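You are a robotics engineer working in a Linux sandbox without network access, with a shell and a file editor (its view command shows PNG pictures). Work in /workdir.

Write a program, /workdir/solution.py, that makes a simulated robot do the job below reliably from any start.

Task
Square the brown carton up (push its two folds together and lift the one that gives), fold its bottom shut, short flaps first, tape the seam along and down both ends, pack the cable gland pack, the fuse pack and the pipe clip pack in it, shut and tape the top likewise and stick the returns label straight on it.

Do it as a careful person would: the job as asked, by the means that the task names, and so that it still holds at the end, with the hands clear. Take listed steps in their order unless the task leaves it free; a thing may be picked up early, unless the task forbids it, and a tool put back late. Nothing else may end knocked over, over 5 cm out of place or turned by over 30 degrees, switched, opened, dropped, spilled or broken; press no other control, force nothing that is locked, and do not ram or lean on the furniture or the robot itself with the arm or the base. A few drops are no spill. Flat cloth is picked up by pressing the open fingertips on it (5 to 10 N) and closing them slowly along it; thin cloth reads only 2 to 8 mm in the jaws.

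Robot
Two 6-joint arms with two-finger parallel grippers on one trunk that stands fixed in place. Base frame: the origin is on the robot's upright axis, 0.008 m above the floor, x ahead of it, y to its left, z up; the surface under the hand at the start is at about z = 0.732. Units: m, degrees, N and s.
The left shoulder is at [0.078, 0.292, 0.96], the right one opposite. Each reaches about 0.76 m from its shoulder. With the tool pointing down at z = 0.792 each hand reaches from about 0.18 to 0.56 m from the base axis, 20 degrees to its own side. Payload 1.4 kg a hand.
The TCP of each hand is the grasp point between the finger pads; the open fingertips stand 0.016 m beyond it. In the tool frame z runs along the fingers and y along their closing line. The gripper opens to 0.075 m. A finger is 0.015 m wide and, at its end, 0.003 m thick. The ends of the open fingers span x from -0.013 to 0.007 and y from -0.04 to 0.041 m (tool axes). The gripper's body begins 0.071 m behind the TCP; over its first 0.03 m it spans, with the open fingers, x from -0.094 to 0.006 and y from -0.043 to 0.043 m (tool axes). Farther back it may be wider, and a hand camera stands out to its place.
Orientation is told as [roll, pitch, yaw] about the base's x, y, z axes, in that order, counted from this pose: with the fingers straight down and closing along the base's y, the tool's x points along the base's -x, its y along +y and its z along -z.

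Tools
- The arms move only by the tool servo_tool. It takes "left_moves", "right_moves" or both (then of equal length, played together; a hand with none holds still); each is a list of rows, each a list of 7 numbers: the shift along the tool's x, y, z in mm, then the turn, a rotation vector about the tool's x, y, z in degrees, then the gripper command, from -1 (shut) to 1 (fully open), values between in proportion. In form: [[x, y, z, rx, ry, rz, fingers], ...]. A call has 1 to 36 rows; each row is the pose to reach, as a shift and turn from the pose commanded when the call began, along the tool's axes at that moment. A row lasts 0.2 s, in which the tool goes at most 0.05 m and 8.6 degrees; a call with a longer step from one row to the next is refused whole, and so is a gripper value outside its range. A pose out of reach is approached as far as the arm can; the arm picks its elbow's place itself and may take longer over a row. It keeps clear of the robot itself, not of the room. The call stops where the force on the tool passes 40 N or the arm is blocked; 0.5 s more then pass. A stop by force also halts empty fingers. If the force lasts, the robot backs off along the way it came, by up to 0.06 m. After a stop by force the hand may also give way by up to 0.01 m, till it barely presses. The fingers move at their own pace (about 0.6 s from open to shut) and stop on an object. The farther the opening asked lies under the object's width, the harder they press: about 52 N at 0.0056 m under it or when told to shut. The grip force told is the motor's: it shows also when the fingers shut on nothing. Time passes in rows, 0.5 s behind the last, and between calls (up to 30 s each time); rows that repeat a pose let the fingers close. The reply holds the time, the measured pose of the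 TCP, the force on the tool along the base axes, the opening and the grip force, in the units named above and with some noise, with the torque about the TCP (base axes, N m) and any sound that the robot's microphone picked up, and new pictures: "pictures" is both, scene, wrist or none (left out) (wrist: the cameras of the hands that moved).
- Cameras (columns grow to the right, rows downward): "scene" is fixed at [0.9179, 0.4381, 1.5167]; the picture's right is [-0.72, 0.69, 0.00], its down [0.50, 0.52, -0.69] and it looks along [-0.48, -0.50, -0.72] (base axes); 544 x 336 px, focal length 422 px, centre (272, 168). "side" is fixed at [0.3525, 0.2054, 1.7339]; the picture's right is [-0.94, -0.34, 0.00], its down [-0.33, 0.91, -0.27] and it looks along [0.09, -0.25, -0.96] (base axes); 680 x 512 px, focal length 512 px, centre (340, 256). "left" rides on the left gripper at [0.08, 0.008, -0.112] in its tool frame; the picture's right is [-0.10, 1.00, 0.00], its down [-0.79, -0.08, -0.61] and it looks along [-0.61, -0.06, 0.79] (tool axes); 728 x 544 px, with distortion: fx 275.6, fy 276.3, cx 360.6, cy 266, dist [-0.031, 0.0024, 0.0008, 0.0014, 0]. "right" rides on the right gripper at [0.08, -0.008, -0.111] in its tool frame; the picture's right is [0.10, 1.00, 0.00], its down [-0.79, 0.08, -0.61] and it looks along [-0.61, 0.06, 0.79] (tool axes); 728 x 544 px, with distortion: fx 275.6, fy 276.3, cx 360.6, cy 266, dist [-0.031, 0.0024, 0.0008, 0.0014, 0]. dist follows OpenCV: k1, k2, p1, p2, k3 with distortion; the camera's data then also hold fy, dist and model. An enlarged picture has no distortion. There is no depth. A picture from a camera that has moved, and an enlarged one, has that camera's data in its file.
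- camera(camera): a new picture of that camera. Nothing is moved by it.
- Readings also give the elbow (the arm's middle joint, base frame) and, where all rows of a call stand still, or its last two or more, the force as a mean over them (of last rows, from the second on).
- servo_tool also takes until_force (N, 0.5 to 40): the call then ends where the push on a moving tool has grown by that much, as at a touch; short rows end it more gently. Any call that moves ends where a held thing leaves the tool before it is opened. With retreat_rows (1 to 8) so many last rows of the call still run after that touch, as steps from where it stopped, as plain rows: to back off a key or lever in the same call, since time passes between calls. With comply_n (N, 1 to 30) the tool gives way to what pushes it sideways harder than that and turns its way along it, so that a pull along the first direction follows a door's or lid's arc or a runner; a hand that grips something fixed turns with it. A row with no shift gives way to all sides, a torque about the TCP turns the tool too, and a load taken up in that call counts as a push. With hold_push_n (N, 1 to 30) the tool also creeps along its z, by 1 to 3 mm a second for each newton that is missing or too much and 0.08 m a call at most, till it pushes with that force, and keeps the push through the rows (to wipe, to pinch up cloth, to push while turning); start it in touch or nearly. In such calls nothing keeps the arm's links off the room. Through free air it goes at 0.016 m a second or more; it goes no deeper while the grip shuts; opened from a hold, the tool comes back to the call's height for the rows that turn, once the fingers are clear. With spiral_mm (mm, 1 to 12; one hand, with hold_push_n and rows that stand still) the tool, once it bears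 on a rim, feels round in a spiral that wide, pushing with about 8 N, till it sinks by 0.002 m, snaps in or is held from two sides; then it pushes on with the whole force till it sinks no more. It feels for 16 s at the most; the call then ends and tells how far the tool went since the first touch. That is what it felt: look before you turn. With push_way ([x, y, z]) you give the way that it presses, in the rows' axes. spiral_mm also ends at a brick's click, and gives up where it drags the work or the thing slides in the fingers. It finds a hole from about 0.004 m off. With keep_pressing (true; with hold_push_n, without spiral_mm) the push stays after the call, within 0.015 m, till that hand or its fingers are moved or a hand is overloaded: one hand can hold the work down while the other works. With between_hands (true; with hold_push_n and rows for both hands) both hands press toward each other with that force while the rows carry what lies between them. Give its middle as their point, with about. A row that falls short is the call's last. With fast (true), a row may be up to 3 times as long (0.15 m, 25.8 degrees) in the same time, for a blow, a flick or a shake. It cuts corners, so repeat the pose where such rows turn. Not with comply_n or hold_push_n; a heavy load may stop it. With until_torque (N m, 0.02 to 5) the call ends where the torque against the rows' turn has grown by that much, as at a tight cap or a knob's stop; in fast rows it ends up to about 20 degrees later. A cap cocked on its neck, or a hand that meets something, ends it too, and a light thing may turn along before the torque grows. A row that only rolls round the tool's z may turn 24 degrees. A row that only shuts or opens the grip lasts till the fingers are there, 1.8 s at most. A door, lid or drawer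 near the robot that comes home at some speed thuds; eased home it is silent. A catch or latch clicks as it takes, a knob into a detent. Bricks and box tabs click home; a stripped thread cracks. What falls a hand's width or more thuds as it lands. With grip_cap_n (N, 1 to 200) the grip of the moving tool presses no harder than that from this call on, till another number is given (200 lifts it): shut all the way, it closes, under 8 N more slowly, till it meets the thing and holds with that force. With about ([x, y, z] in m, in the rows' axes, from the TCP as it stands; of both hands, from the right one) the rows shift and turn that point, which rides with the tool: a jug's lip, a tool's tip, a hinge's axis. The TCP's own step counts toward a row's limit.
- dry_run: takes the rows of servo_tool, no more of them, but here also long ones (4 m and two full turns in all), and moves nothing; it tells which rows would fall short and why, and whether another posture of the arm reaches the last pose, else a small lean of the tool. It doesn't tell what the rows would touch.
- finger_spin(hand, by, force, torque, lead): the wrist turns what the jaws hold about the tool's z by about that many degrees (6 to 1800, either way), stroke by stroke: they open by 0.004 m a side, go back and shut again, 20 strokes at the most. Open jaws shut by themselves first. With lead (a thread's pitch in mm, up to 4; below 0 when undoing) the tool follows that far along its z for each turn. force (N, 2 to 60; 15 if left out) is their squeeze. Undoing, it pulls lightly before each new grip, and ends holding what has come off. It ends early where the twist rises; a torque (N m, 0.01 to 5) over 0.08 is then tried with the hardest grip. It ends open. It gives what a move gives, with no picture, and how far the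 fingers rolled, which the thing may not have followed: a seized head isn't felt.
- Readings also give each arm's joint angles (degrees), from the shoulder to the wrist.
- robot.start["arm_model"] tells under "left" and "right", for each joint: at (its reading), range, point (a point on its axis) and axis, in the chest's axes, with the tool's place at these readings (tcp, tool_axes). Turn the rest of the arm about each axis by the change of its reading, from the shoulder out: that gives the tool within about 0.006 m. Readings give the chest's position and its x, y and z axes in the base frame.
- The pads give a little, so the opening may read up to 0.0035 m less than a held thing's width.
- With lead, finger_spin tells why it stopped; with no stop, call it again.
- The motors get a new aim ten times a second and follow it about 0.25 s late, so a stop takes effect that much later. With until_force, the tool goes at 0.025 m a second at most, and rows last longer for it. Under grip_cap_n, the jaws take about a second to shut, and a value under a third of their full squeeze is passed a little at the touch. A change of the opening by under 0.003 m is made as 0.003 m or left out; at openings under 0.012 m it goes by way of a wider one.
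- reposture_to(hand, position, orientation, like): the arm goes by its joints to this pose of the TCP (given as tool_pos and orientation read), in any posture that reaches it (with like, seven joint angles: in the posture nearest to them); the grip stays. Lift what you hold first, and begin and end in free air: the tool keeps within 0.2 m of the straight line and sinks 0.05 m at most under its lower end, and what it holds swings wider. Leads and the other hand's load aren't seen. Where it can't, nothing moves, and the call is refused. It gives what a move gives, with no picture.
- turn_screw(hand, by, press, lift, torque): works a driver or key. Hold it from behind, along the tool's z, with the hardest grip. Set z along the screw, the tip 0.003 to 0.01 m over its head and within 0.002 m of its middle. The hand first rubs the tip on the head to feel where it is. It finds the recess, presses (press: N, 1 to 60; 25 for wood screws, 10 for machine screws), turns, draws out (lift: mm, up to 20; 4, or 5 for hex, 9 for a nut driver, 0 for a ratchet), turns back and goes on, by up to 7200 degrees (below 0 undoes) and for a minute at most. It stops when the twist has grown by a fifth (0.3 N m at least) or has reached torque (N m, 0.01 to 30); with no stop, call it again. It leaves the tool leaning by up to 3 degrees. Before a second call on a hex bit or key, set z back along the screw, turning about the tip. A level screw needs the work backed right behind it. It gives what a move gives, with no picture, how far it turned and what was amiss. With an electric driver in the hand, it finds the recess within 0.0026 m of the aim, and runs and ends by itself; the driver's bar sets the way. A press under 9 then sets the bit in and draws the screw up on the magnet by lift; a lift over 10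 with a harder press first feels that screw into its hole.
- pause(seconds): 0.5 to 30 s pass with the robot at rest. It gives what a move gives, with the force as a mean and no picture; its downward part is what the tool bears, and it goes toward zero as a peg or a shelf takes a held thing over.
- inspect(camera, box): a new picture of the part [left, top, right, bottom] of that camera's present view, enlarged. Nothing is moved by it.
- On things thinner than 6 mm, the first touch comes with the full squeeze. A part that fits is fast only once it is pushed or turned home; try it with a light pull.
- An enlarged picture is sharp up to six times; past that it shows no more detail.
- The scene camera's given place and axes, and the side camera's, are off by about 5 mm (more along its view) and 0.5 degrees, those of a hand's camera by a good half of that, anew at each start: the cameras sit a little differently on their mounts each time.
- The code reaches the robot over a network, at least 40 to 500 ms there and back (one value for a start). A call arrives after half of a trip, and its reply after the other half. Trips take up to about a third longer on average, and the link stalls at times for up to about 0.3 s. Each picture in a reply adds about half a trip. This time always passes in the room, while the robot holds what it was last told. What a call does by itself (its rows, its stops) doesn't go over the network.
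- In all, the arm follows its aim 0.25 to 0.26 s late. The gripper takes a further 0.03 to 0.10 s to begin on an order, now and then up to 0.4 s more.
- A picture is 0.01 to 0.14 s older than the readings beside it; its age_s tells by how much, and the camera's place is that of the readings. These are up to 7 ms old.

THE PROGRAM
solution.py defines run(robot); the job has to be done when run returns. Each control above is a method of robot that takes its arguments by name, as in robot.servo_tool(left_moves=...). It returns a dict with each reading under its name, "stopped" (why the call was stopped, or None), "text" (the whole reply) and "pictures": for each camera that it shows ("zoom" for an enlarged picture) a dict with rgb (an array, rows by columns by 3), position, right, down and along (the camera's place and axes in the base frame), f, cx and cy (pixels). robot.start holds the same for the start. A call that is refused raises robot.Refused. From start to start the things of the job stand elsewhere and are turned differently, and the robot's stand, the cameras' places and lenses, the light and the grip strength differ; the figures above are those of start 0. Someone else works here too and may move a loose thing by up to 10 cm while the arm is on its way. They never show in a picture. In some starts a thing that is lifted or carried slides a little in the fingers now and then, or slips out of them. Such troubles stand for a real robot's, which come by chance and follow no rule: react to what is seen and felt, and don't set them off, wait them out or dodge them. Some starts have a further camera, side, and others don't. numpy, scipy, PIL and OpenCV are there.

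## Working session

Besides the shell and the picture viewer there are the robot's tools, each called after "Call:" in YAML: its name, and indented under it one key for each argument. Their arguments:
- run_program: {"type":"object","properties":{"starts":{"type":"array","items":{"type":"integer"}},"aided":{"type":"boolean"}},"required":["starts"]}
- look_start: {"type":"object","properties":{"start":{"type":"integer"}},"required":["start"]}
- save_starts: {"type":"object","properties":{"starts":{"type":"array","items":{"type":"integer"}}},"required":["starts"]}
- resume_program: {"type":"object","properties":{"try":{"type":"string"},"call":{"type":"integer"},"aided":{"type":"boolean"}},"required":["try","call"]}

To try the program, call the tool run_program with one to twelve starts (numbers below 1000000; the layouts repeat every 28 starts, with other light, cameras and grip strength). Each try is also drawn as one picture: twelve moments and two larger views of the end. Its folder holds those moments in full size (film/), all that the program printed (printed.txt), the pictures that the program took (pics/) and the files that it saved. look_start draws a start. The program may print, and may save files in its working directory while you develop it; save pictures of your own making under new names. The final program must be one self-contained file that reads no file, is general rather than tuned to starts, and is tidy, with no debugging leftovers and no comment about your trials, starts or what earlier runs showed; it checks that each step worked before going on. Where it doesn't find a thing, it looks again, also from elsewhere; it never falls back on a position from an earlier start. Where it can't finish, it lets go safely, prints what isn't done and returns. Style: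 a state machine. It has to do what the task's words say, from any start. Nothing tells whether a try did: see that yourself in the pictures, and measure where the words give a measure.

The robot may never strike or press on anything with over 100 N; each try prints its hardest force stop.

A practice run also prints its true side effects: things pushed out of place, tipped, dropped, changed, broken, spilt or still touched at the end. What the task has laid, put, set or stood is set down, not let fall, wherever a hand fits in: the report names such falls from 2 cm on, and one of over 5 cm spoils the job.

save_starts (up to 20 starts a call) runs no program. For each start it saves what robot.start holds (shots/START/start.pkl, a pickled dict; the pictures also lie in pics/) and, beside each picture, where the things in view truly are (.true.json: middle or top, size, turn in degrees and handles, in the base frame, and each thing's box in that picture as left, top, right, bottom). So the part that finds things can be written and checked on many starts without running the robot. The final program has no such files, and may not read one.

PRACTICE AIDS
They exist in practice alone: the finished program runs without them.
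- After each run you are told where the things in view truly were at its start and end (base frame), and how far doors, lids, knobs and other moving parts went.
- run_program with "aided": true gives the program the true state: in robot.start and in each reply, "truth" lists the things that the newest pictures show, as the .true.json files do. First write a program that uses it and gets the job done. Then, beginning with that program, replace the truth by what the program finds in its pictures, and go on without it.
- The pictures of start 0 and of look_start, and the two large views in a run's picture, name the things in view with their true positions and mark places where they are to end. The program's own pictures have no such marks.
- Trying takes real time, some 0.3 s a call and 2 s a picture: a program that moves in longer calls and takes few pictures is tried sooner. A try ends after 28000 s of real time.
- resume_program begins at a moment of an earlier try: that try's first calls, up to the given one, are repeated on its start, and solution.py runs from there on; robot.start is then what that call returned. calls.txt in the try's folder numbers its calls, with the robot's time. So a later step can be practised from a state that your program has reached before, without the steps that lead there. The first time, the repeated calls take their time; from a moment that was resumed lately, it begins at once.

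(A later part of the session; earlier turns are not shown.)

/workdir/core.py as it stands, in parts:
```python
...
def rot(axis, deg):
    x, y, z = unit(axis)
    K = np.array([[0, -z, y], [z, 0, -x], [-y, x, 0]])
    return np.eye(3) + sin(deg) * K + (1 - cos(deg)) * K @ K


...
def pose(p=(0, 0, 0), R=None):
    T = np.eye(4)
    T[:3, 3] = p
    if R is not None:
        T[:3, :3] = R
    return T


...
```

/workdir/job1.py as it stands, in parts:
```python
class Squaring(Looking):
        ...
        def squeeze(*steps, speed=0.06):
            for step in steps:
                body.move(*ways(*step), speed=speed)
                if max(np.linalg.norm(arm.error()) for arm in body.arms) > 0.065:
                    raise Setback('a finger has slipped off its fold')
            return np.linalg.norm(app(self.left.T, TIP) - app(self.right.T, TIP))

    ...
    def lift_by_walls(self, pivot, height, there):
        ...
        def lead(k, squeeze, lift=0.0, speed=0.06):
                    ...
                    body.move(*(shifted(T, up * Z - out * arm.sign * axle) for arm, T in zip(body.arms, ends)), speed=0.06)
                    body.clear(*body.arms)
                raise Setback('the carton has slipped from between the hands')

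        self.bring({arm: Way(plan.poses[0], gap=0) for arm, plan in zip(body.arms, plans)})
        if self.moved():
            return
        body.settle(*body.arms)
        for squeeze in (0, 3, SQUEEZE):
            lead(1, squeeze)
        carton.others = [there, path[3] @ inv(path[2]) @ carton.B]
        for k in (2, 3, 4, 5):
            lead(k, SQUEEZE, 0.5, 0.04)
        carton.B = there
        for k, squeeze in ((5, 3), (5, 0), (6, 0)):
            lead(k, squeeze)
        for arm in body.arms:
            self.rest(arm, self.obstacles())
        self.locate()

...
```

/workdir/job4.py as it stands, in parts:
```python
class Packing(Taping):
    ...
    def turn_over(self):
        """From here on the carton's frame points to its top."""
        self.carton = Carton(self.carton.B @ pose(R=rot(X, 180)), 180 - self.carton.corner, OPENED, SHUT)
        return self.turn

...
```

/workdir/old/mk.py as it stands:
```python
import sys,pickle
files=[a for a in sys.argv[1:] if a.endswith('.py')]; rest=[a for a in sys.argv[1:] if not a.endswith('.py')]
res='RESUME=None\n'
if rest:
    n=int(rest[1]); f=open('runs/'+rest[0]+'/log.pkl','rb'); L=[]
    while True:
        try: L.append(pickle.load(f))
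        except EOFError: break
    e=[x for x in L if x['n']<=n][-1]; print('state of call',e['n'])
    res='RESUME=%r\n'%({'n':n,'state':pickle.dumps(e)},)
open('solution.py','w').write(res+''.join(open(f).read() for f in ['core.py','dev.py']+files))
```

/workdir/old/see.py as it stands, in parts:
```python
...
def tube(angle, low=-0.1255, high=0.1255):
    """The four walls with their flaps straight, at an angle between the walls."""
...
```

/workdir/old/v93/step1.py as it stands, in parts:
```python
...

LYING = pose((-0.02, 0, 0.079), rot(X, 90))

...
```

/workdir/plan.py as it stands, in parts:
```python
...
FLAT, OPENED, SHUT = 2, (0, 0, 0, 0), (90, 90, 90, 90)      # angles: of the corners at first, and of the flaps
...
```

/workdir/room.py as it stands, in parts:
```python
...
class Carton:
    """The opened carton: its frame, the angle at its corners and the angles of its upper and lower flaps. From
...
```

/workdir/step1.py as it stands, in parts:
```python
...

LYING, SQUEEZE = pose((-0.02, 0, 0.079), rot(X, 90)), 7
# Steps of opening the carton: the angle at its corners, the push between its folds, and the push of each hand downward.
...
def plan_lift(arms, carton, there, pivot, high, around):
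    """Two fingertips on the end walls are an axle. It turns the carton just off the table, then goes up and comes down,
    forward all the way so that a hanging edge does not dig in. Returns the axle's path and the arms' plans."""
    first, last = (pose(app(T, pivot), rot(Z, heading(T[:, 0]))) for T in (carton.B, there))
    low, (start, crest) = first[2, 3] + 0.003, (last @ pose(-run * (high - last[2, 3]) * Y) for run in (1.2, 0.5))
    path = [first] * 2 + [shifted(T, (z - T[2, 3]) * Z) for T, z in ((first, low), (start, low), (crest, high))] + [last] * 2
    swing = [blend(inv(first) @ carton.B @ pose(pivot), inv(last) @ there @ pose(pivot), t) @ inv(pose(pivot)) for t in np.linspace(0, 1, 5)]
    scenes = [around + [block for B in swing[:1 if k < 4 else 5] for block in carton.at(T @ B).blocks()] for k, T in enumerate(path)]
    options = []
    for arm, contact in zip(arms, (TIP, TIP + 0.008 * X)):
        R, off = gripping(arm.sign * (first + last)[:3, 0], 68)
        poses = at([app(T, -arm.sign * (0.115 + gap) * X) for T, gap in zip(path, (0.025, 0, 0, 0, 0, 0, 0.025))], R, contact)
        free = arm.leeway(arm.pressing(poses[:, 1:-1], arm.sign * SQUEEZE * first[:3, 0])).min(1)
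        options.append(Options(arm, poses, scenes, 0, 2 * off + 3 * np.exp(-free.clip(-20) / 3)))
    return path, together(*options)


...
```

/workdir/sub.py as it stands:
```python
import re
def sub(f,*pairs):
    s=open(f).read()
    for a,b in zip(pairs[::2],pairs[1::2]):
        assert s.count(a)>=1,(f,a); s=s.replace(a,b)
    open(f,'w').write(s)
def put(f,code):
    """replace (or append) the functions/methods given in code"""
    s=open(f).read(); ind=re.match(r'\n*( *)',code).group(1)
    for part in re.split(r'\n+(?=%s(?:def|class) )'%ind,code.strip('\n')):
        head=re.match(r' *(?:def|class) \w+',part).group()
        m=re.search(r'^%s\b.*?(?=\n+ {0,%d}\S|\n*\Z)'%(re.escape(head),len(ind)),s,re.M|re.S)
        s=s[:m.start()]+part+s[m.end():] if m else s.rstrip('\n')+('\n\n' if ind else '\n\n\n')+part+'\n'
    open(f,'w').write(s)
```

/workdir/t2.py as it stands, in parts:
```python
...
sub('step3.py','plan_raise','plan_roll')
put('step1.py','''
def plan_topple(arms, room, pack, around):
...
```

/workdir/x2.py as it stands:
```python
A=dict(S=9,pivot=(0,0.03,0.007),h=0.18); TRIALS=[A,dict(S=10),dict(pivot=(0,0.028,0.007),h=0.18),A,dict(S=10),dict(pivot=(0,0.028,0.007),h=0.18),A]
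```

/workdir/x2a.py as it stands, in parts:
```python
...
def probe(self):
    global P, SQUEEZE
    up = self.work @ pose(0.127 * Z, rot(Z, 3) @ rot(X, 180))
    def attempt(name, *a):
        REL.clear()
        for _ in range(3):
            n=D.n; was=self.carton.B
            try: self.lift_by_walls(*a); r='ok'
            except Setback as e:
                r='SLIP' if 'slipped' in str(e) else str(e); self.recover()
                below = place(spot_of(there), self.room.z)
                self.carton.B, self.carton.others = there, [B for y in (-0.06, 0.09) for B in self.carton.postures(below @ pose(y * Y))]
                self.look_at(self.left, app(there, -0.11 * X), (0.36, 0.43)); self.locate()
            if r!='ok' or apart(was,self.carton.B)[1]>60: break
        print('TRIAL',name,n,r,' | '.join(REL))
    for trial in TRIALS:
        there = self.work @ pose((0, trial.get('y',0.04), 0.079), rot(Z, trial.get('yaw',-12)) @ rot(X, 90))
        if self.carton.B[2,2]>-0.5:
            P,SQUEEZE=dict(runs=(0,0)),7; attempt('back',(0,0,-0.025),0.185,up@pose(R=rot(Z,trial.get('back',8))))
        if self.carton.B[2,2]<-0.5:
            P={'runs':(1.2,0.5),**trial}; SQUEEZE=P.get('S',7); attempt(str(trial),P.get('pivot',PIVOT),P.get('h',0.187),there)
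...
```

```bash
cd /workdir; head -70 runs/171_start448/log.txt | cut -c1-220; cat mk.py
```

```text
= 316 probe 502s wall 88 bbf=90 fbf=90 lbf=90 @441,-92,869 y-41 t90
  317 travel l 332,3,842 e -0,0,-2 F -2,2,3 g 0 # wall 88 bbf=90 fbf=90 lbf=90 @441,-92,869 y-41 t90 
  318 travel r 542,-182,839 e -1,2,2 F -2,-1,0 g 0 # wall 88 bbf=90 fbf=90 lbf=90 @441,-92,869 y-41 t90 
~ 322 carton 0.8434163701067615 4 tape 0.00 437,-89,869 y-41.1 c88 90,90,90,90 # wall 88 bbf=90 fbf=90 lbf=90 rbf=90 @441,-92,869 y-41 t90
  323 settle l 332,2,844 e -0,-0,0 F -3,3,3 g 0 | r 542,-184,837 e -1,1,0 F -3,-2,0 g 0 # wall 88 bbf=90 fbf=90 lbf=90 rbf=90 @441,-92,869 y-41 t90 
  324 lead l 350,-14,844 e -0,-0,-0 F 1,-2,-2 g 0 | r 525,-169,833 e 0,-1,-3 F 1,1,-0 g 0 # wall 88 bbf=90 fbf=90 lbf=90 rbf=90 @442,-94,869 y-41 t90 
  325 lead l 350,-15,843 e -0,-1,-1 F 3,-4,-2 g 0 | r 524,-169,833 e -1,-1,-3 F -3,2,0 g 0 # wall 88 bbf=90 fbf=90 lbf=90 rbf=90 @442,-94,869 y-41 t90 
  326 lead l 352,-15,845 e 1,-1,1 F 7,-8,-3 g 0 | r 523,-167,835 e -1,1,-2 F -5,4,0 g 0 # wall 88 bbf=90 fbf=90 lbf=90 rbf=90 @442,-94,870 y-40 t90 
  327 lead l 352,-16,850 e 2,-2,3 F 5,-5,0 g 0 | r 524,-167,835 e -1,1,-4 F -6,4,1 g 0 # wall 88 bbf=90 fbf=90 lbf=90 rbf=90 @442,-94,872 y-40 t90 
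  328 lead l 364,-10,855 e 1,-4,8 F 6,-7,-2 g 0 | r 508,-187,834 e -0,-0,-6 F -6,4,1 g 0 # wall 88 bbf=90 fbf=90 lbf=90 rbf=90 @440,-102,874 y-49 t90 
  330 lead l 367,-10,939 e 4,-4,12 F 3,-4,0 g 0 | r 507,-188,913 e -1,-1,-7 F -6,5,1 g 0 # wall 88 bbf=90 fbf=90 lbf=90 rbf=90 @441,-102,954 y-50 t91 
  335 lead l 366,-9,904 e 3,-4,9 F 4,-5,1 g 0 | r 507,-188,882 e -1,-1,-5 F -4,5,1 g 0 # wall 88 bbf=90 fbf=90 lbf=90 rbf=90 @440,-102,922 y-50 t91 
  337 lead l 363,-7,897 e 1,-1,2 F 2,-2,-0 g 0 | r 506,-188,880 e -2,-1,-7 F -2,2,1 g 0 # wall 88 bbf=90 fbf=90 lbf=90 rbf=90 @436,-101,869 y-50 t90 
  338 lead l 363,-6,894 e -0,-0,-0 F 0,-0,-1 g 0 | r 506,-189,880 e -2,-2,-7 F -0,0,0 g 0 # wall 88 bbf=90 fbf=90 lbf=90 rbf=90 @436,-101,869 y-50 t90 
  339 lead l 347,12,895 e -0,-1,1 F -6,8,6 g 0 | r 523,-206,888 e -1,1,1 F -0,-1,0 g 0 # wall 88 bbf=90 fbf=90 lbf=90 rbf=90 @436,-101,869 y-50 t90 
  340 travel l 308,300,1023 e 0,0,1 F -0,0,2 g 0 # wall 88 bbf=90 fbf=90 lbf=90 rbf=90 @436,-101,869 y-50 t90 
  341 travel r 306,-300,1023 e -2,-0,1 F -1,-0,3 g 0 # wall 88 bbf=90 fbf=90 lbf=90 rbf=90 @436,-101,869 y-50 t90 
~ 345 carton 0.0 4 tape 0.00 435,-95,870 y-51.0 c88 90,90,90,90 # wall 88 bbf=90 fbf=90 lbf=90 rbf=90 @436,-101,869 y-50 t90
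~ 345 carton 0.0 4 tape 0.00 435,-95,870 y-51.0 c88 90,90,90,90 # wall 88 bbf=90 fbf=90 lbf=90 rbf=90 @436,-101,869 y-50 t90
~ 345 carton 0.8347826086956521 4 tape 0.00 432,-98,869 y-50.6 c89 90,90,90,90 # wall 88 bbf=90 fbf=90 lbf=90 rbf=90 @436,-101,869 y-50 t90
  346 travel l 340,12,843 e -2,2,-1 F 0,-1,-0 g 0 # wall 88 bbf=90 fbf=90 lbf=90 rbf=90 @436,-101,869 y-50 t90 
  347 travel r 523,-210,836 e 2,-2,-0 F 1,1,-1 g 0 # wall 88 bbf=90 fbf=90 lbf=90 rbf=90 @436,-101,869 y-50 t90 
~ 351 carton 0.7982758620689655 4 tape 0.00 431,-97,869 y-51.0 c88 90,90,90,90 # wall 88 bbf=90 fbf=90 lbf=90 rbf=90 @436,-101,869 y-50 t90
  352 settle l 343,10,844 e 1,-0,0 F 0,-1,-1 g 0 | r 519,-207,831 e -2,1,-5 F -0,0,-0 g 0 # wall 88 bbf=90 fbf=90 lbf=90 rbf=90 @436,-101,869 y-50 t90 
  353 settle r 518,-208,835 e -3,1,-2 F -1,0,0 g 0 # wall 88 bbf=90 fbf=90 lbf=90 rbf=90 @436,-101,869 y-50 t90 
  354 settle r 524,-208,840 e 3,0,3 F -0,0,0 g 0 # wall 88 bbf=90 fbf=90 lbf=90 rbf=90 @436,-101,869 y-50 t90 
  355 lead l 360,-9,844 e 1,0,-0 F 1,-2,-2 g 0 | r 506,-189,837 e 1,-0,1 F 1,1,0 g 0 # wall 88 bbf=90 fbf=90 lbf=90 rbf=90 @436,-101,869 y-50 t90 
  356 lead l 361,-9,844 e 2,0,0 F 2,-4,-1 g 0 | r 505,-189,837 e -0,1,0 F -2,3,1 g 0 # wall 88 bbf=90 fbf=90 lbf=90 rbf=90 @436,-101,869 y-51 t90 
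  357 lead l 362,-9,845 e 4,-0,1 F 4,-6,-1 g 0 | r 504,-187,838 e -1,2,1 F -4,5,0 g 0 # wall 88 bbf=90 fbf=90 lbf=90 rbf=90 @438,-100,869 y-51 t90 
  358 lead l 362,-8,849 e 4,0,2 F 4,-6,-0 g 0 | r 504,-187,839 e -1,2,-1 F -4,5,1 g 0 # wall 88 bbf=90 fbf=90 lbf=90 rbf=90 @437,-99,870 y-52 t90 
  359 lead l 365,-7,850 e 2,-1,3 F 3,-2,2 g 0 | r 508,-185,841 e -0,2,2 F -3,6,1 g 0 # wall 88 bbf=90 fbf=90 lbf=90 rbf=90 @440,-98,871 y-51 t90 
  361 lead l 366,-5,933 e 4,1,5 F 3,-5,0 g 0 | r 506,-185,919 e -1,2,-1 F -4,5,1 g 0 # wall 88 bbf=90 fbf=90 lbf=90 rbf=90 @438,-97,947 y-52 t86 
  366 lead l 382,-15,926 e 20,-10,31 F 1,-2,-1 g 0 | r 500,-169,916 e -7,18,29 F 1,1,-5 g 0 # wall 88 bbf=90 lbf=90 rbf=90 rtf=2 @530,-28,826 y-60 t120 
  367 lead l 364,-5,931 e 2,0,0 F -1,0,0 g 0 | r 509,-185,925 e 1,3,4 F 1,-0,-1 g 0 # wall 88 bbf=90 lbf=90 rbf=90 @530,-28,826 y-60 t121 
  368 lead l 339,21,936 e -1,-0,-0 F -2,3,2 g 0 | r 530,-212,928 e 0,3,1 F -2,-2,0 g 0 # wall 88 bbf=90 lbf=90 rbf=90 @530,-28,826 y-60 t121 
  369 lead l 340,22,975 e -0,0,1 F -0,0,0 g 0 | r 530,-213,963 e -0,2,-1 F -1,-1,-0 g 0 # wall 88 bbf=90 lbf=90 rbf=90 @530,-28,826 y-60 t121 
  370 come_away l 340,22,975 e -0,0,1 F -0,0,0 g 0 | r 530,-213,963 e -0,2,-1 F -1,-1,-0 g 0 # wall 88 bbf=90 lbf=90 rbf=90 @530,-28,826 y-60 t121 
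  371 travel l 306,297,1021 e -2,-3,-1 F 0,1,1 g 0 # wall 88 bbf=90 fbf=90 rbf=90 @530,-28,826 y-60 t121 
  372 travel r 307,-301,1024 e -0,-1,2 F 0,-0,-2 g 0 # wall 88 lbf=90 @530,-28,826 y-60 t121 
  373 travel l 314,136,978 e 1,-0,-2 F 0,-0,0 g 0 # wall 88 fbf=90 lbf=90 @530,-28,826 y-60 t121 
~ 377 carton 0.0 4 tape 0.00 464,-67,822 y-58.0 c88 90,90,90,90 # wall 88 fbf=90 lbf=90 @530,-28,826 y-60 t121
~ 377 carton 0.0 4 tape 0.00 413,-99,869 y-58.0 c88 90,90,90,90 # wall 88 fbf=90 lbf=90 @530,-28,826 y-60 t121
~ 377 carton 0.0 4 tape 0.00 382,-119,822 y-58.0 c88 90,90,90,90 # wall 88 fbf=90 lbf=90 @530,-28,826 y-60 t121
~ 377 carton 0.0 4 tape 0.00 413,-99,795 y-58.0 c88 90,90,90,90 # wall 88 fbf=90 lbf=90 @530,-28,826 y-60 t121
~ 377 carton 0.0 4 tape 0.00 444,-79,822 y-58.0 c88 90,90,90,90 # wall 88 fbf=90 lbf=90 @530,-28,826 y-60 t121
~ 377 carton 0.0 4 tape 0.00 540,-20,869 y-58.0 c88 90,90,90,90 # wall 88 fbf=90 lbf=90 @530,-28,826 y-60 t121
~ 377 carton 0.0 4 tape 0.00 509,-39,822 y-58.0 c88 90,90,90,90 # wall 88 fbf=90 lbf=90 @530,-28,826 y-60 t121
~ 377 carton 0.0 4 tape 0.00 540,-20,795 y-58.0 c88 90,90,90,90 # wall 88 fbf=90 lbf=90 @530,-28,826 y-60 t121
~ 377 carton 0.0 4 tape 0.00 571,0,822 y-58.0 c88 90,90,90,90 # wall 88 fbf=90 lbf=90 @530,-28,826 y-60 t121
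  378 travel l 317,99,998 e 1,1,0 F 0,-2,-1 g 0 # wall 88 bbf=90 fbf=90 lbf=90 @530,-28,826 y-60 t121 
~ 382 carton 0.0 4 tape 0.00 464,-67,822 y-58.0 c88 90,90,90,90 # wall 88 bbf=90 fbf=90 lbf=90 @530,-28,826 y-60 t121
~ 382 carton 0.0 4 tape 0.00 413,-99,869 y-58.0 c88 90,90,90,90 # wall 88 bbf=90 fbf=90 lbf=90 @530,-28,826 y-60 t121
~ 382 carton 0.0 4 tape 0.00 382,-119,822 y-58.0 c88 90,90,90,90 # wall 88 bbf=90 fbf=90 lbf=90 @530,-28,826 y-60 t121
~ 382 carton 0.0 4 tape 0.00 413,-99,795 y-58.0 c88 90,90,90,90 # wall 88 bbf=90 fbf=90 lbf=90 @530,-28,826 y-60 t121
~ 382 carton 0.0 4 tape 0.00 444,-79,822 y-58.0 c88 90,90,90,90 # wall 88 bbf=90 fbf=90 lbf=90 @530,-28,826 y-60 t121
~ 382 carton 0.0 4 tape 0.00 540,-20,869 y-58.0 c88 90,90,90,90 # wall 88 bbf=90 fbf=90 lbf=90 @530,-28,826 y-60 t121
~ 382 carton 0.0 4 tape 0.00 509,-39,822 y-58.0 c88 90,90,90,90 # wall 88 bbf=90 fbf=90 lbf=90 @530,-28,826 y-60 t121
~ 382 carton 0.0 4 tape 0.00 540,-20,795 y-58.0 c88 90,90,90,90 # wall 88 bbf=90 fbf=90 lbf=90 @530,-28,826 y-60 t121
~ 382 carton 0.0 4 tape 0.00 571,0,822 y-58.0 c88 90,90,90,90 # wall 88 bbf=90 fbf=90 lbf=90 @530,-28,826 y-60 t121
  383 travel r 368,-167,983 e 2,-1,-1 F 0,2,-3 g 0 # wall 88 bbf=90 lbf=90 rbf=90 @530,-28,826 y-60 t121 
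~ 387 carton 0.0 4 tape 0.00 464,-67,822 y-58.0 c88 90,90,90,90 # wall 88 bbf=90 lbf=90 rbf=90 @530,-28,826 y-60 t121
~ 387 carton 0.0 4 tape 0.00 413,-99,869 y-58.0 c88 90,90,90,90 # wall 88 bbf=90 lbf=90 rbf=90 @530,-28,826 y-60 t121
~ 387 carton 0.0 4 tape 0.00 382,-119,822 y-58.0 c88 90,90,90,90 # wall 88 bbf=90 lbf=90 rbf=90 @530,-28,826 y-60 t121
~ 387 carton 0.0 4 tape 0.00 413,-99,795 y-58.0 c88 90,90,90,90 # wall 88 bbf=90 lbf=90 rbf=90 @530,-28,826 y-60 t121
~ 387 carton 0.0 4 tape 0.00 444,-79,822 y-58.0 c88 90,90,90,90 # wall 88 bbf=90 lbf=90 rbf=90 @530,-28,826 y-60 t121
~ 387 carton 0.0 4 tape 0.00 540,-20,869 y-58.0 c88 90,90,90,90 # wall 88 bbf=90 lbf=90 rbf=90 @530,-28,826 y-60 t121
~ 387 carton 0.0 4 tape 0.00 509,-39,822 y-58.0 c88 90,90,90,90 # wall 88 bbf=90 lbf=90 rbf=90 @530,-28,826 y-60 t121
~ 387 carton 0.0 4 tape 0.00 540,-20,795 y-58.0 c88 90,90,90,90 # wall 88 bbf=90 lbf=90 rbf=90 @530,-28,826 y-60 t121
~ 387 carton 0.0 4 tape 0.00 571,0,822 y-58.0 c88 90,90,90,90 # wall 88 bbf=90 lbf=90 rbf=90 @530,-28,826 y-60 t121
!SETBACK 387 the carton is not as it should be ['probe:2981', 'attempt:2975', 'locate:1931']
"""mk.py [until=state,..] [try state[#k]] [as=state] [extra.py ..] | final"""
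import sys,pickle,glob,re
def source():
    s=''.join(open(f).read() for f in ['core.py','plan.py','see.py','room.py']+sorted(glob.glob('step?.py'))+sorted(glob.glob('job?.py')))
    return s.replace('STEPS',re.findall(r'^class (\w+)',s.split('class Job(')[0],re.M)[-1])
def records(run):
    f=open('runs/'+run+'/log.pkl','rb')
    while True:
        try: yield pickle.load(f)
        except EOFError: return
if __name__=='__main__':
    A=sys.argv[1:]
    if A==['final']: open('solution.py','w').write(source()); sys.exit()
    kw=dict(a.split('=') for a in A if '=' in a); rest=[a for a in A if '=' not in a and not a.endswith('.py')]; res=None
    if rest:
        ns=[int(l.split()[1]) for l in open('runs/%s/log.txt'%rest[0]) if l.startswith('= ') and l.split()[2]==rest[1].split('#')[0]]
        n=ns[int((rest[1]+'#0').split('#')[1])]; res={'n':n,'state':[b for k,m,b in records(rest[0]) if k=='state' and m==n and rest[1].split('#')[0].encode() in b][0],'as':kw.get('as')}; print('resume',rest[0],n)
        if 'at' in kw: res['n']=int(kw['at']); res['arms']=[b for k,m,b in records(rest[0]) if k=='move' and m<=res['n']][-1]
    open('solution.py','w').write(source()+'\nRESUME=%r\nUNTIL=%r\n'%(res,kw.get('until','').split(','))+''.join(open(f).read() for f in ['dev.py']+[a for a in A if a.endswith('.py')]))
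```

```bash
cd /workdir; python3 - <<'E'
from sub import *
sub('x2a.py',"    up = self.work @ pose(0.127 * Z","    if self.carton.lower != SHUT: self.turn_over()\n    up = self.work @ pose(0.127 * Z")
E
python3 mk.py 165_start448 'turn#0' as=probe x2a.py x2.py
```

```text
resume 165_start448 316
```

Call:
resume_program:
  try: "165_start448"
  call: 316
  aided: true

```text
start 448: the program ran to its end; ended at 897 s after 371 calls; force stops 0; side effects: none; picture: runs/172_start448/film.png
truly, at the start (base frame, m): brown carton middle [0.435, -0.124, 0.744], turned -12.0 degrees; cable gland pack middle [0.339, 0.168, 0.762], turned -89.0 degrees; brown carton inside top [0.426, -0.168, 0.821], turned -12.0 degrees; fuse pack middle [0.453, 0.214, 0.752], turned -22.0 degrees; pipe clip pack middle [0.441, 0.32, 0.761], turned 171.0 degrees; returns label middle [0.566, 0.17, 0.817], turned -117.0 degrees; brown carton left wall middle [0.401, -0.117, 0.751], turned to 2.0 degrees (shut 90.0, open 0.0); brown carton left top flap middle [0.418, -0.034, 0.751], turned to 0.0 degrees (shut 90.0, open 0.0); brown carton left bottom flap middle [0.383, -0.2, 0.751], turned to 0.0 degrees (shut 90.0, open 0.0); brown carton front top flap middle [0.453, -0.037, 0.744], turned to 0.0 degrees (shut 90.0, open 0.0); brown carton front bottom flap middle [0.417, -0.211, 0.744], turned to 0.0 degrees (shut 90.0, open 0.0); brown carton back wall middle [0.582, -0.154, 0.753], turned to 178.0 degrees (shut 90.0, open 0.0); brown carton back top flap middle [0.6, -0.067, 0.753], turned to 0.0 degrees (shut 90.0, open 0.0); brown carton back bottom flap middle [0.564, -0.241, 0.753], turned to 0.0 degrees (shut 90.0, open 0.0); brown carton right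 top flap middle [0.633, -0.078, 0.747], turned to -0.0 degrees (shut 90.0, open 0.0); label feeder middle [0.589, 0.158, 0.78], turned -117.0 degrees
truly, at the end (base frame, m): brown carton middle [0.464, -0.081, 0.898], turned -61.0 degrees; cable gland pack middle [0.339, 0.168, 0.762], turned -89.0 degrees; brown carton inside top [0.503, -0.059, 0.821], turned -61.0 degrees; fuse pack middle [0.453, 0.214, 0.752], turned -22.0 degrees; pipe clip pack middle [0.441, 0.32, 0.761], turned 171.0 degrees; returns label middle [0.566, 0.17, 0.817], turned -117.0 degrees; brown carton left wall middle [0.411, 0.015, 0.821], turned to 88.1 degrees (shut 90.0, open 0.0); brown carton front top flap middle [0.386, -0.124, 0.897], turned to 0.8 degrees (shut 90.0, open 0.0); brown carton left top flap middle [0.337, -0.026, 0.821], turned to 0.3 degrees (shut 90.0, open 0.0); brown carton right top flap middle [0.444, -0.222, 0.821], turned to 0.0 degrees (shut 90.0, open 0.0); brown carton left bottom flap middle [0.471, 0.004, 0.822], turned to 89.7 degrees (shut 90.0, open 0.0); brown carton front bottom flap middle [0.508, -0.057, 0.859], turned to 89.9 degrees (shut 90.0, open 0.0); brown carton right wall middle [0.519, -0.181, 0.821], turned to 88.1 degrees (shut 90.0, open 0.0); blue tape gun middle [0.341, -0.508, 0.771], turned 40.0 degrees; brown carton back top flap middle [0.388, -0.128, 0.745], turned to 1.2 degrees (shut 90.0, open 0.0); brown carton back bottom flap middle [0.51, -0.061, 0.782], turned to 89.9 degrees (shut 90.0, open 0.0)
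truly, parts that move: brown carton left wall turns from 90 (shut) to 0 (open) degrees: 2 at the start, 2 to 88.2 on the way, 88.1 at the end; brown carton left top flap turns from 90 (shut) to 0 (open) degrees: 0 at the start, 0 to 0.4 on the way, 0.3 at the end; brown carton left bottom flap turns from 90 (shut) to 0 (open) degrees: 0 at the start, 0 to 90 on the way, 89.7 at the end; brown carton front top flap turns from 90 (shut) to 0 (open) degrees: 0 at the start, 0 to 1.5 on the way, 0.8 at the end; brown carton front bottom flap turns from 90 (shut) to 0 (open) degrees: 0 at the start, 0 to 90.3 on the way, 89.9 at the end; brown carton back wall turns from 90 (shut) to 0 (open) degrees: 178 at the start, 91.8 to 178 on the way, 91.9 at the end; brown carton back top flap turns from 90 (shut) to 0 (open) degrees: 0 at the start, 0 to 1.4 on the way, 1.2 at the end; brown carton back bottom flap turns from 90 (shut) to 0 (open) degrees: 0 at the start, 0 to 90.3 on the way, 89.9 at the end
```

```bash
cd /workdir; grep TRIAL runs/172_start448/log.txt | cut -c1-330
```

```text
TRIAL {'S': 9, 'pivot': (0, 0.03, 0.007), 'h': 0.18} 316 ok 22,1/32,9 a1 | -13/6 12/42 35,5/33,10 a56 | 37,7/34,10 a97 | 37,10/35,10 a102 | 37,8/34,10 a71 | 34,10/34,11 a90
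TRIAL back 345 ok 5,-14/2,-23 a90 | -18/-12 5/45 -5,-35/-2,-24 a-14 | -0,-34/-1,-24 a12 | -7,-37/-2,-24 a-19 | -4,-36/-3,-24 a-6 | -2,-32/-3,-23 a0
TRIAL {'S': 10} 375 ok 37,2/43,10 a1 | -14/0 19/49 42,10/42,11 a61 | 42,14/41,10 a105 | 42,12/42,11 a85 | 42,12/43,11 a84 | 42,14/42,12 a90
TRIAL back 406 ok 3,-17/-1,-25 a89 | -18/-15 6/44 -9,-41/-4,-26 a-22 | -6,-38/-5,-26 a8 | -10,-41/-6,-26 a-24 | -8,-40/-5,-28 a-7 | -6,-30/-5,-25 a0
TRIAL {'pivot': (0, 0.028, 0.007), 'h': 0.18} 437 SLIP 30,-2/32,9 a0
TRIAL back 462 SLIP 3,-19/2,-24 a88 | -21/-6 32/49 -6,-37/0,-25 a-15 | -1,-37/-0,-25 a13 | -7,-38/-0,-27 a-18 | -5,-38/0,-26 a-2
TRIAL {'S': 9, 'pivot': (0, 0.03, 0.007), 'h': 0.18} 493 SLIP 37,2/35,9 a1
TRIAL back 517 ok 1,-20/-1,-23 a88 | -31/4 34/49 -9,-35/-3,-25 a-13 | -8,-37/-3,-25 a-13 | -8,-37/-3,-25 a-13 | -8,-37/-3,-26 a-11 | -4,-29/-2,-23 a0
TRIAL {'S': 10} 545 ok 39,2/45,9 a1 | -14/0 20/49 44,10/44,11 a59 | 43,13/44,10 a100 | 44,13/43,10 a89 | 44,11/45,11 a82 | 42,14/44,11 a90
TRIAL back 574 ok 2,-15/-2,-23 a89 | -19/-14 7/45 -9,-39/-4,-23 a-19 | -5,-37/-5,-25 a4 | -12,-39/-5,-24 a-24 | -7,-39/-5,-25 a-6 | -5,-31/-5,-24 a0
TRIAL {'pivot': (0, 0.028, 0.007), 'h': 0.18} 603 SLIP 30,-3/30,9 a0
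TRIAL back 629 SLIP 4,-17/1,-25 a88 | -21/-7 6/45 -10,-40/-1,-27 a-26 | -2,-39/-1,-29 a18 | -7,-42/-1,-28 a-23 | -7,-40/-2,-28 a0
TRIAL {'S': 9, 'pivot': (0, 0.03, 0.007), 'h': 0.18} 660 SLIP 37,0/34,7 a0
```

```bash
cd /workdir; ./lg 172_448 440 458 | cut -c1-190; echo; ./lg 172_448 470 488 | cut -c1-190
```

```text
~ 443 carton 0.7899686520376176 4 tape 0.19 432,-99,870 y-52.2 c92 0,0,0,0
  444 settle l 324,-6,861 e -1,0,-2 F 1,-3,-1 g 0 | r 502,-224,867 e -1,1,0 F -1,-0,-0 g 0
  445 lead l 340,-26,862 e 1,-1,-0 F 1,-2,-1 g 0 | r 488,-206,865 e -0,-1,-2 F -0,0,-0 g 0
  446 lead l 342,-26,861 e 2,-1,-2 F 2,-4,-1 g 0 | r 486,-205,864 e -2,0,-2 F -2,2,-0 g 0
  447 lead l 342,-26,860 e 3,-1,-2 F 4,-6,-0 g 0 | r 485,-204,865 e -3,1,-2 F -4,5,-0 g 0
  448 lead l 343,-27,866 e 4,-1,1 F 4,-6,0 g 0 | r 485,-205,867 e -3,0,-3 F -5,5,1 g 0
  449 lead l 329,-21,871 e 6,-1,6 F 3,-7,0 g 0 | r 450,-212,866 e -1,1,-4 F -3,5,1 g 0
  451 lead l 377,-0,944 e 11,-8,21 F -1,2,0 g 0 | r 470,-162,935 e -24,24,8 F 0,-0,1 g 0
  452 lead l 365,7,948 e -1,-0,-1 F -0,1,0 g 0 | r 492,-184,938 e -3,2,-1 F 0,-1,0 g 0
  453 lead l 346,37,952 e -1,-0,-1 F -1,2,-0 g 0 | r 512,-215,945 e -1,1,-0 F 0,-1,0 g 0
  454 lead l 346,38,964 e -1,1,1 F 0,-1,-0 g 0 | r 512,-216,955 e -1,-0,0 F 0,-0,0 g 0
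  455 come_away l 346,38,964 e -1,1,1 F 0,-1,-0 g 0 | r 512,-216,955 e -1,-0,0 F -0,-0,0 g 0
  456 travel l 306,298,1023 e -2,-2,1 F -0,1,3 g 0
  457 travel r 304,-300,1022 e -4,-0,-0 F -0,-0,0 g 0
  458 travel l 311,135,982 e -2,-1,2 F 0,0,1 g 0

  470 settle r 483,-229,825 e 1,-1,-0 F -0,-1,0 g 0
  471 lead l 359,-4,822 e 1,0,1 F 1,-3,-2 g 0 | r 473,-207,825 e 2,-1,-0 F -0,-0,-0 g 0
  472 lead l 359,-5,822 e 2,-0,-0 F 2,-4,-1 g 0 | r 471,-206,826 e -0,0,0 F -2,2,-0 g 0
  473 lead l 360,-5,822 e 3,-1,0 F 3,-6,0 g 0 | r 469,-205,829 e -2,2,3 F -3,6,-0 g 0
  474 lead l 362,-6,826 e 4,-1,1 F 2,-5,1 g 0 | r 470,-205,831 e -1,1,2 F -3,6,0 g 0
  475 lead l 367,-7,828 e 4,-1,4 F 3,-4,1 g 0 | r 513,-183,831 e -1,-1,2 F -4,6,-1 g 0
  477 lead l 366,-7,933 e 4,-1,6 F 3,-4,0 g 0 | r 512,-182,929 e -2,1,-2 F -5,5,0 g 0
  482 lead l 382,-14,926 e 20,-9,32 F 0,-1,-0 g 0 | r 492,-156,925 e -22,27,26 F 0,1,-3 g 0
  483 lead l 363,-6,931 e 0,0,-0 F -1,1,1 g 0 | r 512,-179,931 e -2,3,0 F 0,-1,0 g 0
  484 lead l 339,20,935 e -2,-2,-1 F -3,6,2 g 0 | r 535,-210,935 e -1,-0,-1 F 0,-0,0 g 0
  485 lead l 338,21,974 e -3,-0,0 F -1,3,1 g 0 | r 535,-210,973 e -1,-0,0 F 0,-0,0 g 0
  486 come_away l 338,22,974 e -2,0,-0 F -1,2,1 g 0 | r 535,-210,974 e -0,-0,0 F 0,-0,0 g 0
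  487 travel l 305,298,1020 e -2,-2,-2 F -0,1,2 g 0
  488 travel r 308,-300,1022 e 1,-0,0 F 0,-0,-0 g 0
```

```bash
cd /workdir; python3 - <<'E'
from sub import *
sub('x2a.py',"P,SQUEEZE=dict(runs=(0,0)),7;","P,SQUEEZE=dict(runs=(0,0)),10;")
E
echo "TRIALS=[dict(S=10)]*6" > x2.py; python3 mk.py 165_start443 'turn#0' as=probe x2a.py x2.py
```

```text
resume 165_start443 340
```

Call:
resume_program:
  try: "165_start443"
  call: 340
  aided: true

```text
start 443: the program ran to its end; ended at 986 s after 326 calls; force stops 0; side effects: none; picture: runs/173_start443/film.png
truly, at the start (base frame, m): cable gland pack middle [0.324, 0.29, 0.766], turned -86.0 degrees; brown carton inside top [0.493, 0.095, 0.824], turned -111.0 degrees; fuse pack middle [0.514, 0.427, 0.756], turned 118.0 degrees; pipe clip pack middle [0.372, 0.435, 0.765], turned -1.0 degrees; returns label middle [0.554, 0.307, 0.821], turned -88.0 degrees; brown carton back bottom flap middle [0.398, -0.029, 0.757], turned to 0.0 degrees (shut 90.0, open 0.0); brown carton right bottom flap middle [0.389, -0.063, 0.75], turned to -0.0 degrees (shut 90.0, open 0.0); brown carton back wall middle [0.481, -0.061, 0.757], turned to 178.0 degrees (shut 90.0, open 0.0); brown carton right wall middle [0.468, -0.094, 0.75], turned to 2.0 degrees (shut 90.0, open 0.0); brown carton front bottom flap middle [0.452, 0.111, 0.748], turned to 0.0 degrees (shut 90.0, open 0.0); brown carton left bottom flap middle [0.468, 0.142, 0.754], turned to 0.0 degrees (shut 90.0, open 0.0); brown carton right top flap middle [0.548, -0.125, 0.75], turned to -0.0 degrees (shut 90.0, open 0.0); brown carton back top flap middle [0.564, -0.093, 0.757], turned to 0.0 degrees (shut 90.0, open 0.0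); brown carton left wall middle [0.547, 0.111, 0.754], turned to 2.0 degrees (shut 90.0, open 0.0); brown carton front top flap middle [0.618, 0.047, 0.748], turned to 0.0 degrees (shut 90.0, open 0.0); brown carton left top flap middle [0.627, 0.081, 0.754], turned to 0.0 degrees (shut 90.0, open 0.0)
truly, at the end (base frame, m): brown carton middle [0.464, -0.068, 0.901], turned -57.0 degrees; cable gland pack middle [0.324, 0.29, 0.766], turned -86.0 degrees; fuse pack middle [0.514, 0.427, 0.756], turned 118.0 degrees; pipe clip pack middle [0.372, 0.435, 0.765], turned -1.0 degrees; returns label middle [0.554, 0.307, 0.821], turned -88.0 degrees; brown carton front top flap middle [0.39, -0.117, 0.9], turned to 1.1 degrees (shut 90.0, open 0.0); brown carton right top flap middle [0.456, -0.211, 0.825], turned to 0.0 degrees (shut 90.0, open 0.0); blue tape gun middle [0.4, -0.494, 0.775], turned 49.0 degrees; brown carton right wall middle [0.527, -0.164, 0.824], turned to 87.4 degrees (shut 90.0, open 0.0); brown carton left top flap middle [0.334, -0.024, 0.824], turned to 0.0 degrees (shut 90.0, open 0.0); brown carton back top flap middle [0.394, -0.122, 0.748], turned to 0.8 degrees (shut 90.0, open 0.0); brown carton left wall middle [0.405, 0.023, 0.824], turned to 87.4 degrees (shut 90.0, open 0.0); brown carton front bottom flap middle [0.507, -0.04, 0.863], turned to 89.8 degrees (shut 90.0, open 0.0); label feeder middle [0.58, 0.308, 0.783], turned -88.0 degrees; brown carton back wall middle [0.468, -0.074, 0.748], turned to 92.6 degrees (shut 90.0, open 0.0); brown carton back bottom flap middle [0.511, -0.046, 0.786], turned to 89.8 degrees (shut 90.0, open 0.0)
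truly, parts that move: brown carton back bottom flap turns from 90 (shut) to 0 (open) degrees: 0 at the start, -13.2 to 90.3 on the way, 89.8 at the end; brown carton right bottom flap turns from 90 (shut) to 0 (open) degrees: -0 at the start, -0 to 114.7 on the way, 89.7 at the end; brown carton back wall turns from 90 (shut) to 0 (open) degrees: 178 at the start, 45 to 178 on the way, 92.6 at the end; brown carton right wall turns from 90 (shut) to 0 (open) degrees: 2 at the start, 2 to 135 on the way, 87.4 at the end; brown carton front bottom flap turns from 90 (shut) to 0 (open) degrees: 0 at the start, 0 to 90.3 on the way, 89.8 at the end; brown carton left bottom flap turns from 90 (shut) to 0 (open) degrees: 0 at the start, 0 to 117.7 on the way, 89.7 at the end; brown carton right top flap turns from 90 (shut) to 0 (open) degrees: -0 at the start, -0 to -0 on the way, 0 at the end; brown carton back top flap turns from 90 (shut) to 0 (open) degrees: 0 at the start, 0 to 10.1 on the way, 0.8 at the end
```

```bash
cd /workdir; grep TRIAL runs/173_start443/log.txt | cut -c1-330
```

```text
TRIAL {'S': 10} 340 ok 22,4/36,13 a2 | -13/7 12/44 33,1/33,6 a71 | 36,4/34,3 a90 | 36,4/35,4 a89 | 36,3/35,4 a88 | 35,3/34,5 a88
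TRIAL back 369 ok -3,-30/-5,-29 a89 | -1/-32 34/49 -15,-33/-3,-19 a-9 | -15,-34/-3,-20 a-3 | -15,-34/-3,-20 a-3 | -15,-34/-3,-20 a-3 | -13,-27/-3,-18 a0
TRIAL {'S': 10} 398 ok 25,3/37,9 a1 | -19/5 23/46 35,-1/34,2 a74 | 35,1/35,-1 a80 | 35,1/35,-1 a80 | 35,1/35,-1 a80 | 36,2/35,1 a88
TRIAL back 429 ok -2,-30/-6,-27 a88 | 0/-33 33/48 -16,-30/-4,-18 a-21 | -15,-30/-4,-18 a-20 | -15,-30/-4,-18 a-20 | -15,-30/-4,-18 a-20 | -15,-25/-4,-19 a0
TRIAL {'S': 10} 458 ok 25,3/36,13 a1 | -17/-1 23/48 34,3/35,6 a77 | 36,4/35,4 a87 | 36,3/35,4 a86 | 36,3/35,4 a86 | 41,5/39,4 a90
TRIAL back 487 ok -2,-32/-5,-29 a89 | 0/-33 33/48 -17,-32/-3,-18 a-24 | -18,-32/-2,-19 a-23 | -18,-32/-2,-19 a-23 | -18,-32/-2,-19 a-23 | -12,-27/-5,-18 a0
TRIAL {'S': 10} 515 ok 25,2/36,10 a1 | -18/0 24/48 33,0/34,3 a78 | 34,1/34,1 a83 | 34,1/34,1 a83 | 34,1/34,1 a83 | 39,2/37,2 a89
TRIAL back 546 ok -2,-32/-5,-28 a89 | -1/-33 35/49 -14,-31/-1,-20 a-17 | -14,-32/-1,-19 a-17 | -14,-33/-2,-19 a-16 | -14,-33/-2,-19 a-17 | -11,-27/-3,-20 a0
TRIAL {'S': 10} 577 ok 21,-1/36,8 a0 | -17/0 0/43 37,-1/34,-1 a89 | 37,-1/34,-1 a89 | 37,-1/34,-1 a89 | 37,-1/34,-1 a89 | 41,2/37,1 a90
TRIAL back 607 ok -3,-31/-6,-29 a89 | -1/-32 34/50 -16,-33/-5,-19 a-9 | -15,-34/-4,-20 a-5 | -15,-34/-4,-20 a-5 | -15,-34/-4,-20 a-5 | -13,-25/-5,-19 a0
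TRIAL {'S': 10} 637 ok 23,1/37,11 a1 | -18/-2 0/42 41,3/38,-1 a102 | 41,3/38,-1 a102 | 41,2/38,-0 a102 | 41,2/38,-0 a102 | 38,3/37,2 a89
```

```bash
cd /workdir; grep -n "SHUT" *.py | grep -v "^solution\|^x" | head -30; grep -n "class Carton" -A62 room.py see.py | cut -d- -f3- | head -90
```

```text
drystub.py:13:    p=plan_stand(s.left,stand_path(s.carton,s.work),90,s.room.around()); OUT.append('st%d:%.1f'%(s.carton.lower==SHUT,p.cost)); return old(s,*a)
job1.py:101:        self.lift_by_flap(0.02 * Y, 0.102, on_its_side(self.room, self.work) if self.carton.lower == SHUT else self.room.flat.T @ LYING)
job3.py:44:        self.carton.upper = SHUT
job4.py:8:        self.carton = Carton(self.carton.B @ pose(R=rot(X, 180)), 180 - self.carton.corner, OPENED, SHUT)
plan.py:97:FLAT, OPENED, SHUT = 2, (0, 0, 0, 0), (90, 90, 90, 90)      # angles: of the corners at first, and of the flaps
room.py:242:        return 'top' if self.lower == SHUT else 'bottom'
room.py:256:            if self.lower == SHUT and unit(app(inv(self.B), view.T[:3, 3]) - strip.mean(0)) @ out > 0.25:
step2.py:90:    return Options(arm, poses, [around + carton_blocks(B, SHUT)] * 2, 0.044,
step3.py:72:                              [around + carton_blocks(B, SHUT), []], 0, cost, 1000)
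t4.py:12:            if s in('turn','stand','take_pack') and j.carton.lower==SHUT and s not in seen:
t6.py:10:    ra,rt,B,work=loads(b); room=(ra,rt)[stage]; extra=Carton(B,90,OPENED,SHUT).blocks() if stage else [room.flat.block()]
t7.py:10:    ra,rt,B,work=loads(J[L]); room=(ra,rt)[stage]; extra=Carton(B,90,OPENED,SHUT).blocks() if stage else [room.flat.block()]
room.py:221:class Carton:
    """The opened carton: its frame, the angle at its corners and the angles of its upper and lower flaps. From
    being lifted until it is seen again, there are other poses in which it may have come to rest. Likewise its
    flaps may have sprung up after a setback."""

    def __init__(self, B, corner=90.0, upper=OPENED, lower=OPENED):
        self.B, self.corner, self.upper, self.lower = B, corner, upper, lower
        self.others, self.sprung = [], False

    def pieces(self):
        return carton_pieces(self.B, self.upper, self.lower, self.corner)

    def ends(self):
        """How far down and up it extends in its own frame."""
        return [sign * (0.0525 + 0.074 * max(0, cos(min(angles)))) for sign, angles in ((-1, self.lower), (1, self.upper))]

    def with_flaps(self, angles):
        """The angles of the upper flaps, with some of them changed."""
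        return [angles.get(side, angle) for side, angle in enumerate(self.upper)]

    def upper_end(self):
        return 'top' if self.lower == SHUT else 'bottom'

    def at(self, B):
        return Carton(B, self.corner, self.upper, self.lower)

    def postures(self, T):
        """The four ways in which it can rest at a place of the table with its seam level."""
        corners = cuboid((0, 0.158, np.ptp(self.ends())))
        return [T @ pose(-(corners @ R[2]).min() * Z, R) @ pose(-np.mean(self.ends()) * Z) for R in (rot(X, 90 * k) for k in range(4))]

    def agreement(self, views):
        """How well the bottom's tape shows where it should. The outline alone is much the same either way up."""
        contrasts = []
        for view, (out, strip) in product(views, TAPE_STRIPS):
            if self.lower == SHUT and unit(app(inv(self.B), view.T[:3, 3]) - strip.mean(0)) @ out > 0.25:
                orange, seen = view.read('orange', app(self.B, [strip + y * Y for y in (-0.048, 0, 0.048)]))
                contrasts += list((orange[1] - orange[::2].max(0))[seen.all(0)])
        return max(0, sum(contrasts)) / (len(contrasts) + 6)

    def blocks(self):
        """One block round the carton and its flaps."""
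        foot, top = self.ends()
        top = max(top, 0.115 * self.sprung)
        return [Block(self.B, (0.228 + WIDTH * abs(cos(self.corner)), 0.008 + WIDTH * sin(self.corner), top - foot), (top + foot) / 2 * Z)]

    def find(self, views, loose):
        """Fits the carton to the views, near where it was or else up to a hand's width from there. Returns the
        share of its outline that agrees, or 0 if that is too small."""
        loose = list(loose)

        def state(x):
            upper = np.array(self.upper, float)
            upper[loose] = x[4:]
            return pose((*x[:2], self.B[2, 3]), rot(Z, x[2]) @ self.B[:3, :3]), upper, self.lower, x[3]

        def refined(x):
            return fit(views, lambda x: carton_pieces(*state(x)), 'brown', [*x, self.corner, *np.array(self.upper)[loose]],
                       [0.02, 0.02, 10, 6] + [12] * len(loose), (0.024, 0.012, 0.006, 0.004))

        x, share = refined([*self.B[:2, 3], 0])
        if share < 0.75:
            pieces = [piece - self.B[:3, 3] for piece in self.pieces()]
```

```bash
cd /workdir; python3 - <<'E'
from sub import *
sub('step1.py',"LYING, SQUEEZE = pose((-0.02, 0, 0.079), rot(X, 90)), 7","LYING = pose((-0.02, 0, 0.079), rot(X, 90))",
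"arm.sign * SQUEEZE * first[:3, 0]","arm.sign * carton.squeeze() * first[:3, 0]")
sub('job1.py',"for squeeze in (0, 3, SQUEEZE):","for squeeze in (0, 3, carton.squeeze()):","lead(k, SQUEEZE, 0.5, 0.04)","lead(k, carton.squeeze(), 0.5, 0.04)")
sub('room.py',"""    def at(self, B):
        return Carton(""","""    def squeeze(self):
        \"\"\"The force with which it is held between two hands: less while it is an open tube.\"\"\"
        return 10 if self.lower == SHUT else 7

    def at(self, B):
        return Carton(""")
E
python3 mk.py; ./da all 2>&1 | tail -30 | cut -c1-150
```

```text
0 ;1 ;2 ;3 ;4 ;5 ;6 ;7 ;8 st0:6.3 ;9 ;10 ;11 ;12 ;13 ;14 ;15 ;16 ;17 st0:3.0 ;18 ;19 ;20 ;21 ;22 ;23 ;24 ;25 ;26 ;27 slide1 ;31 ;55 slide1 ;57 ;66 ;69
```

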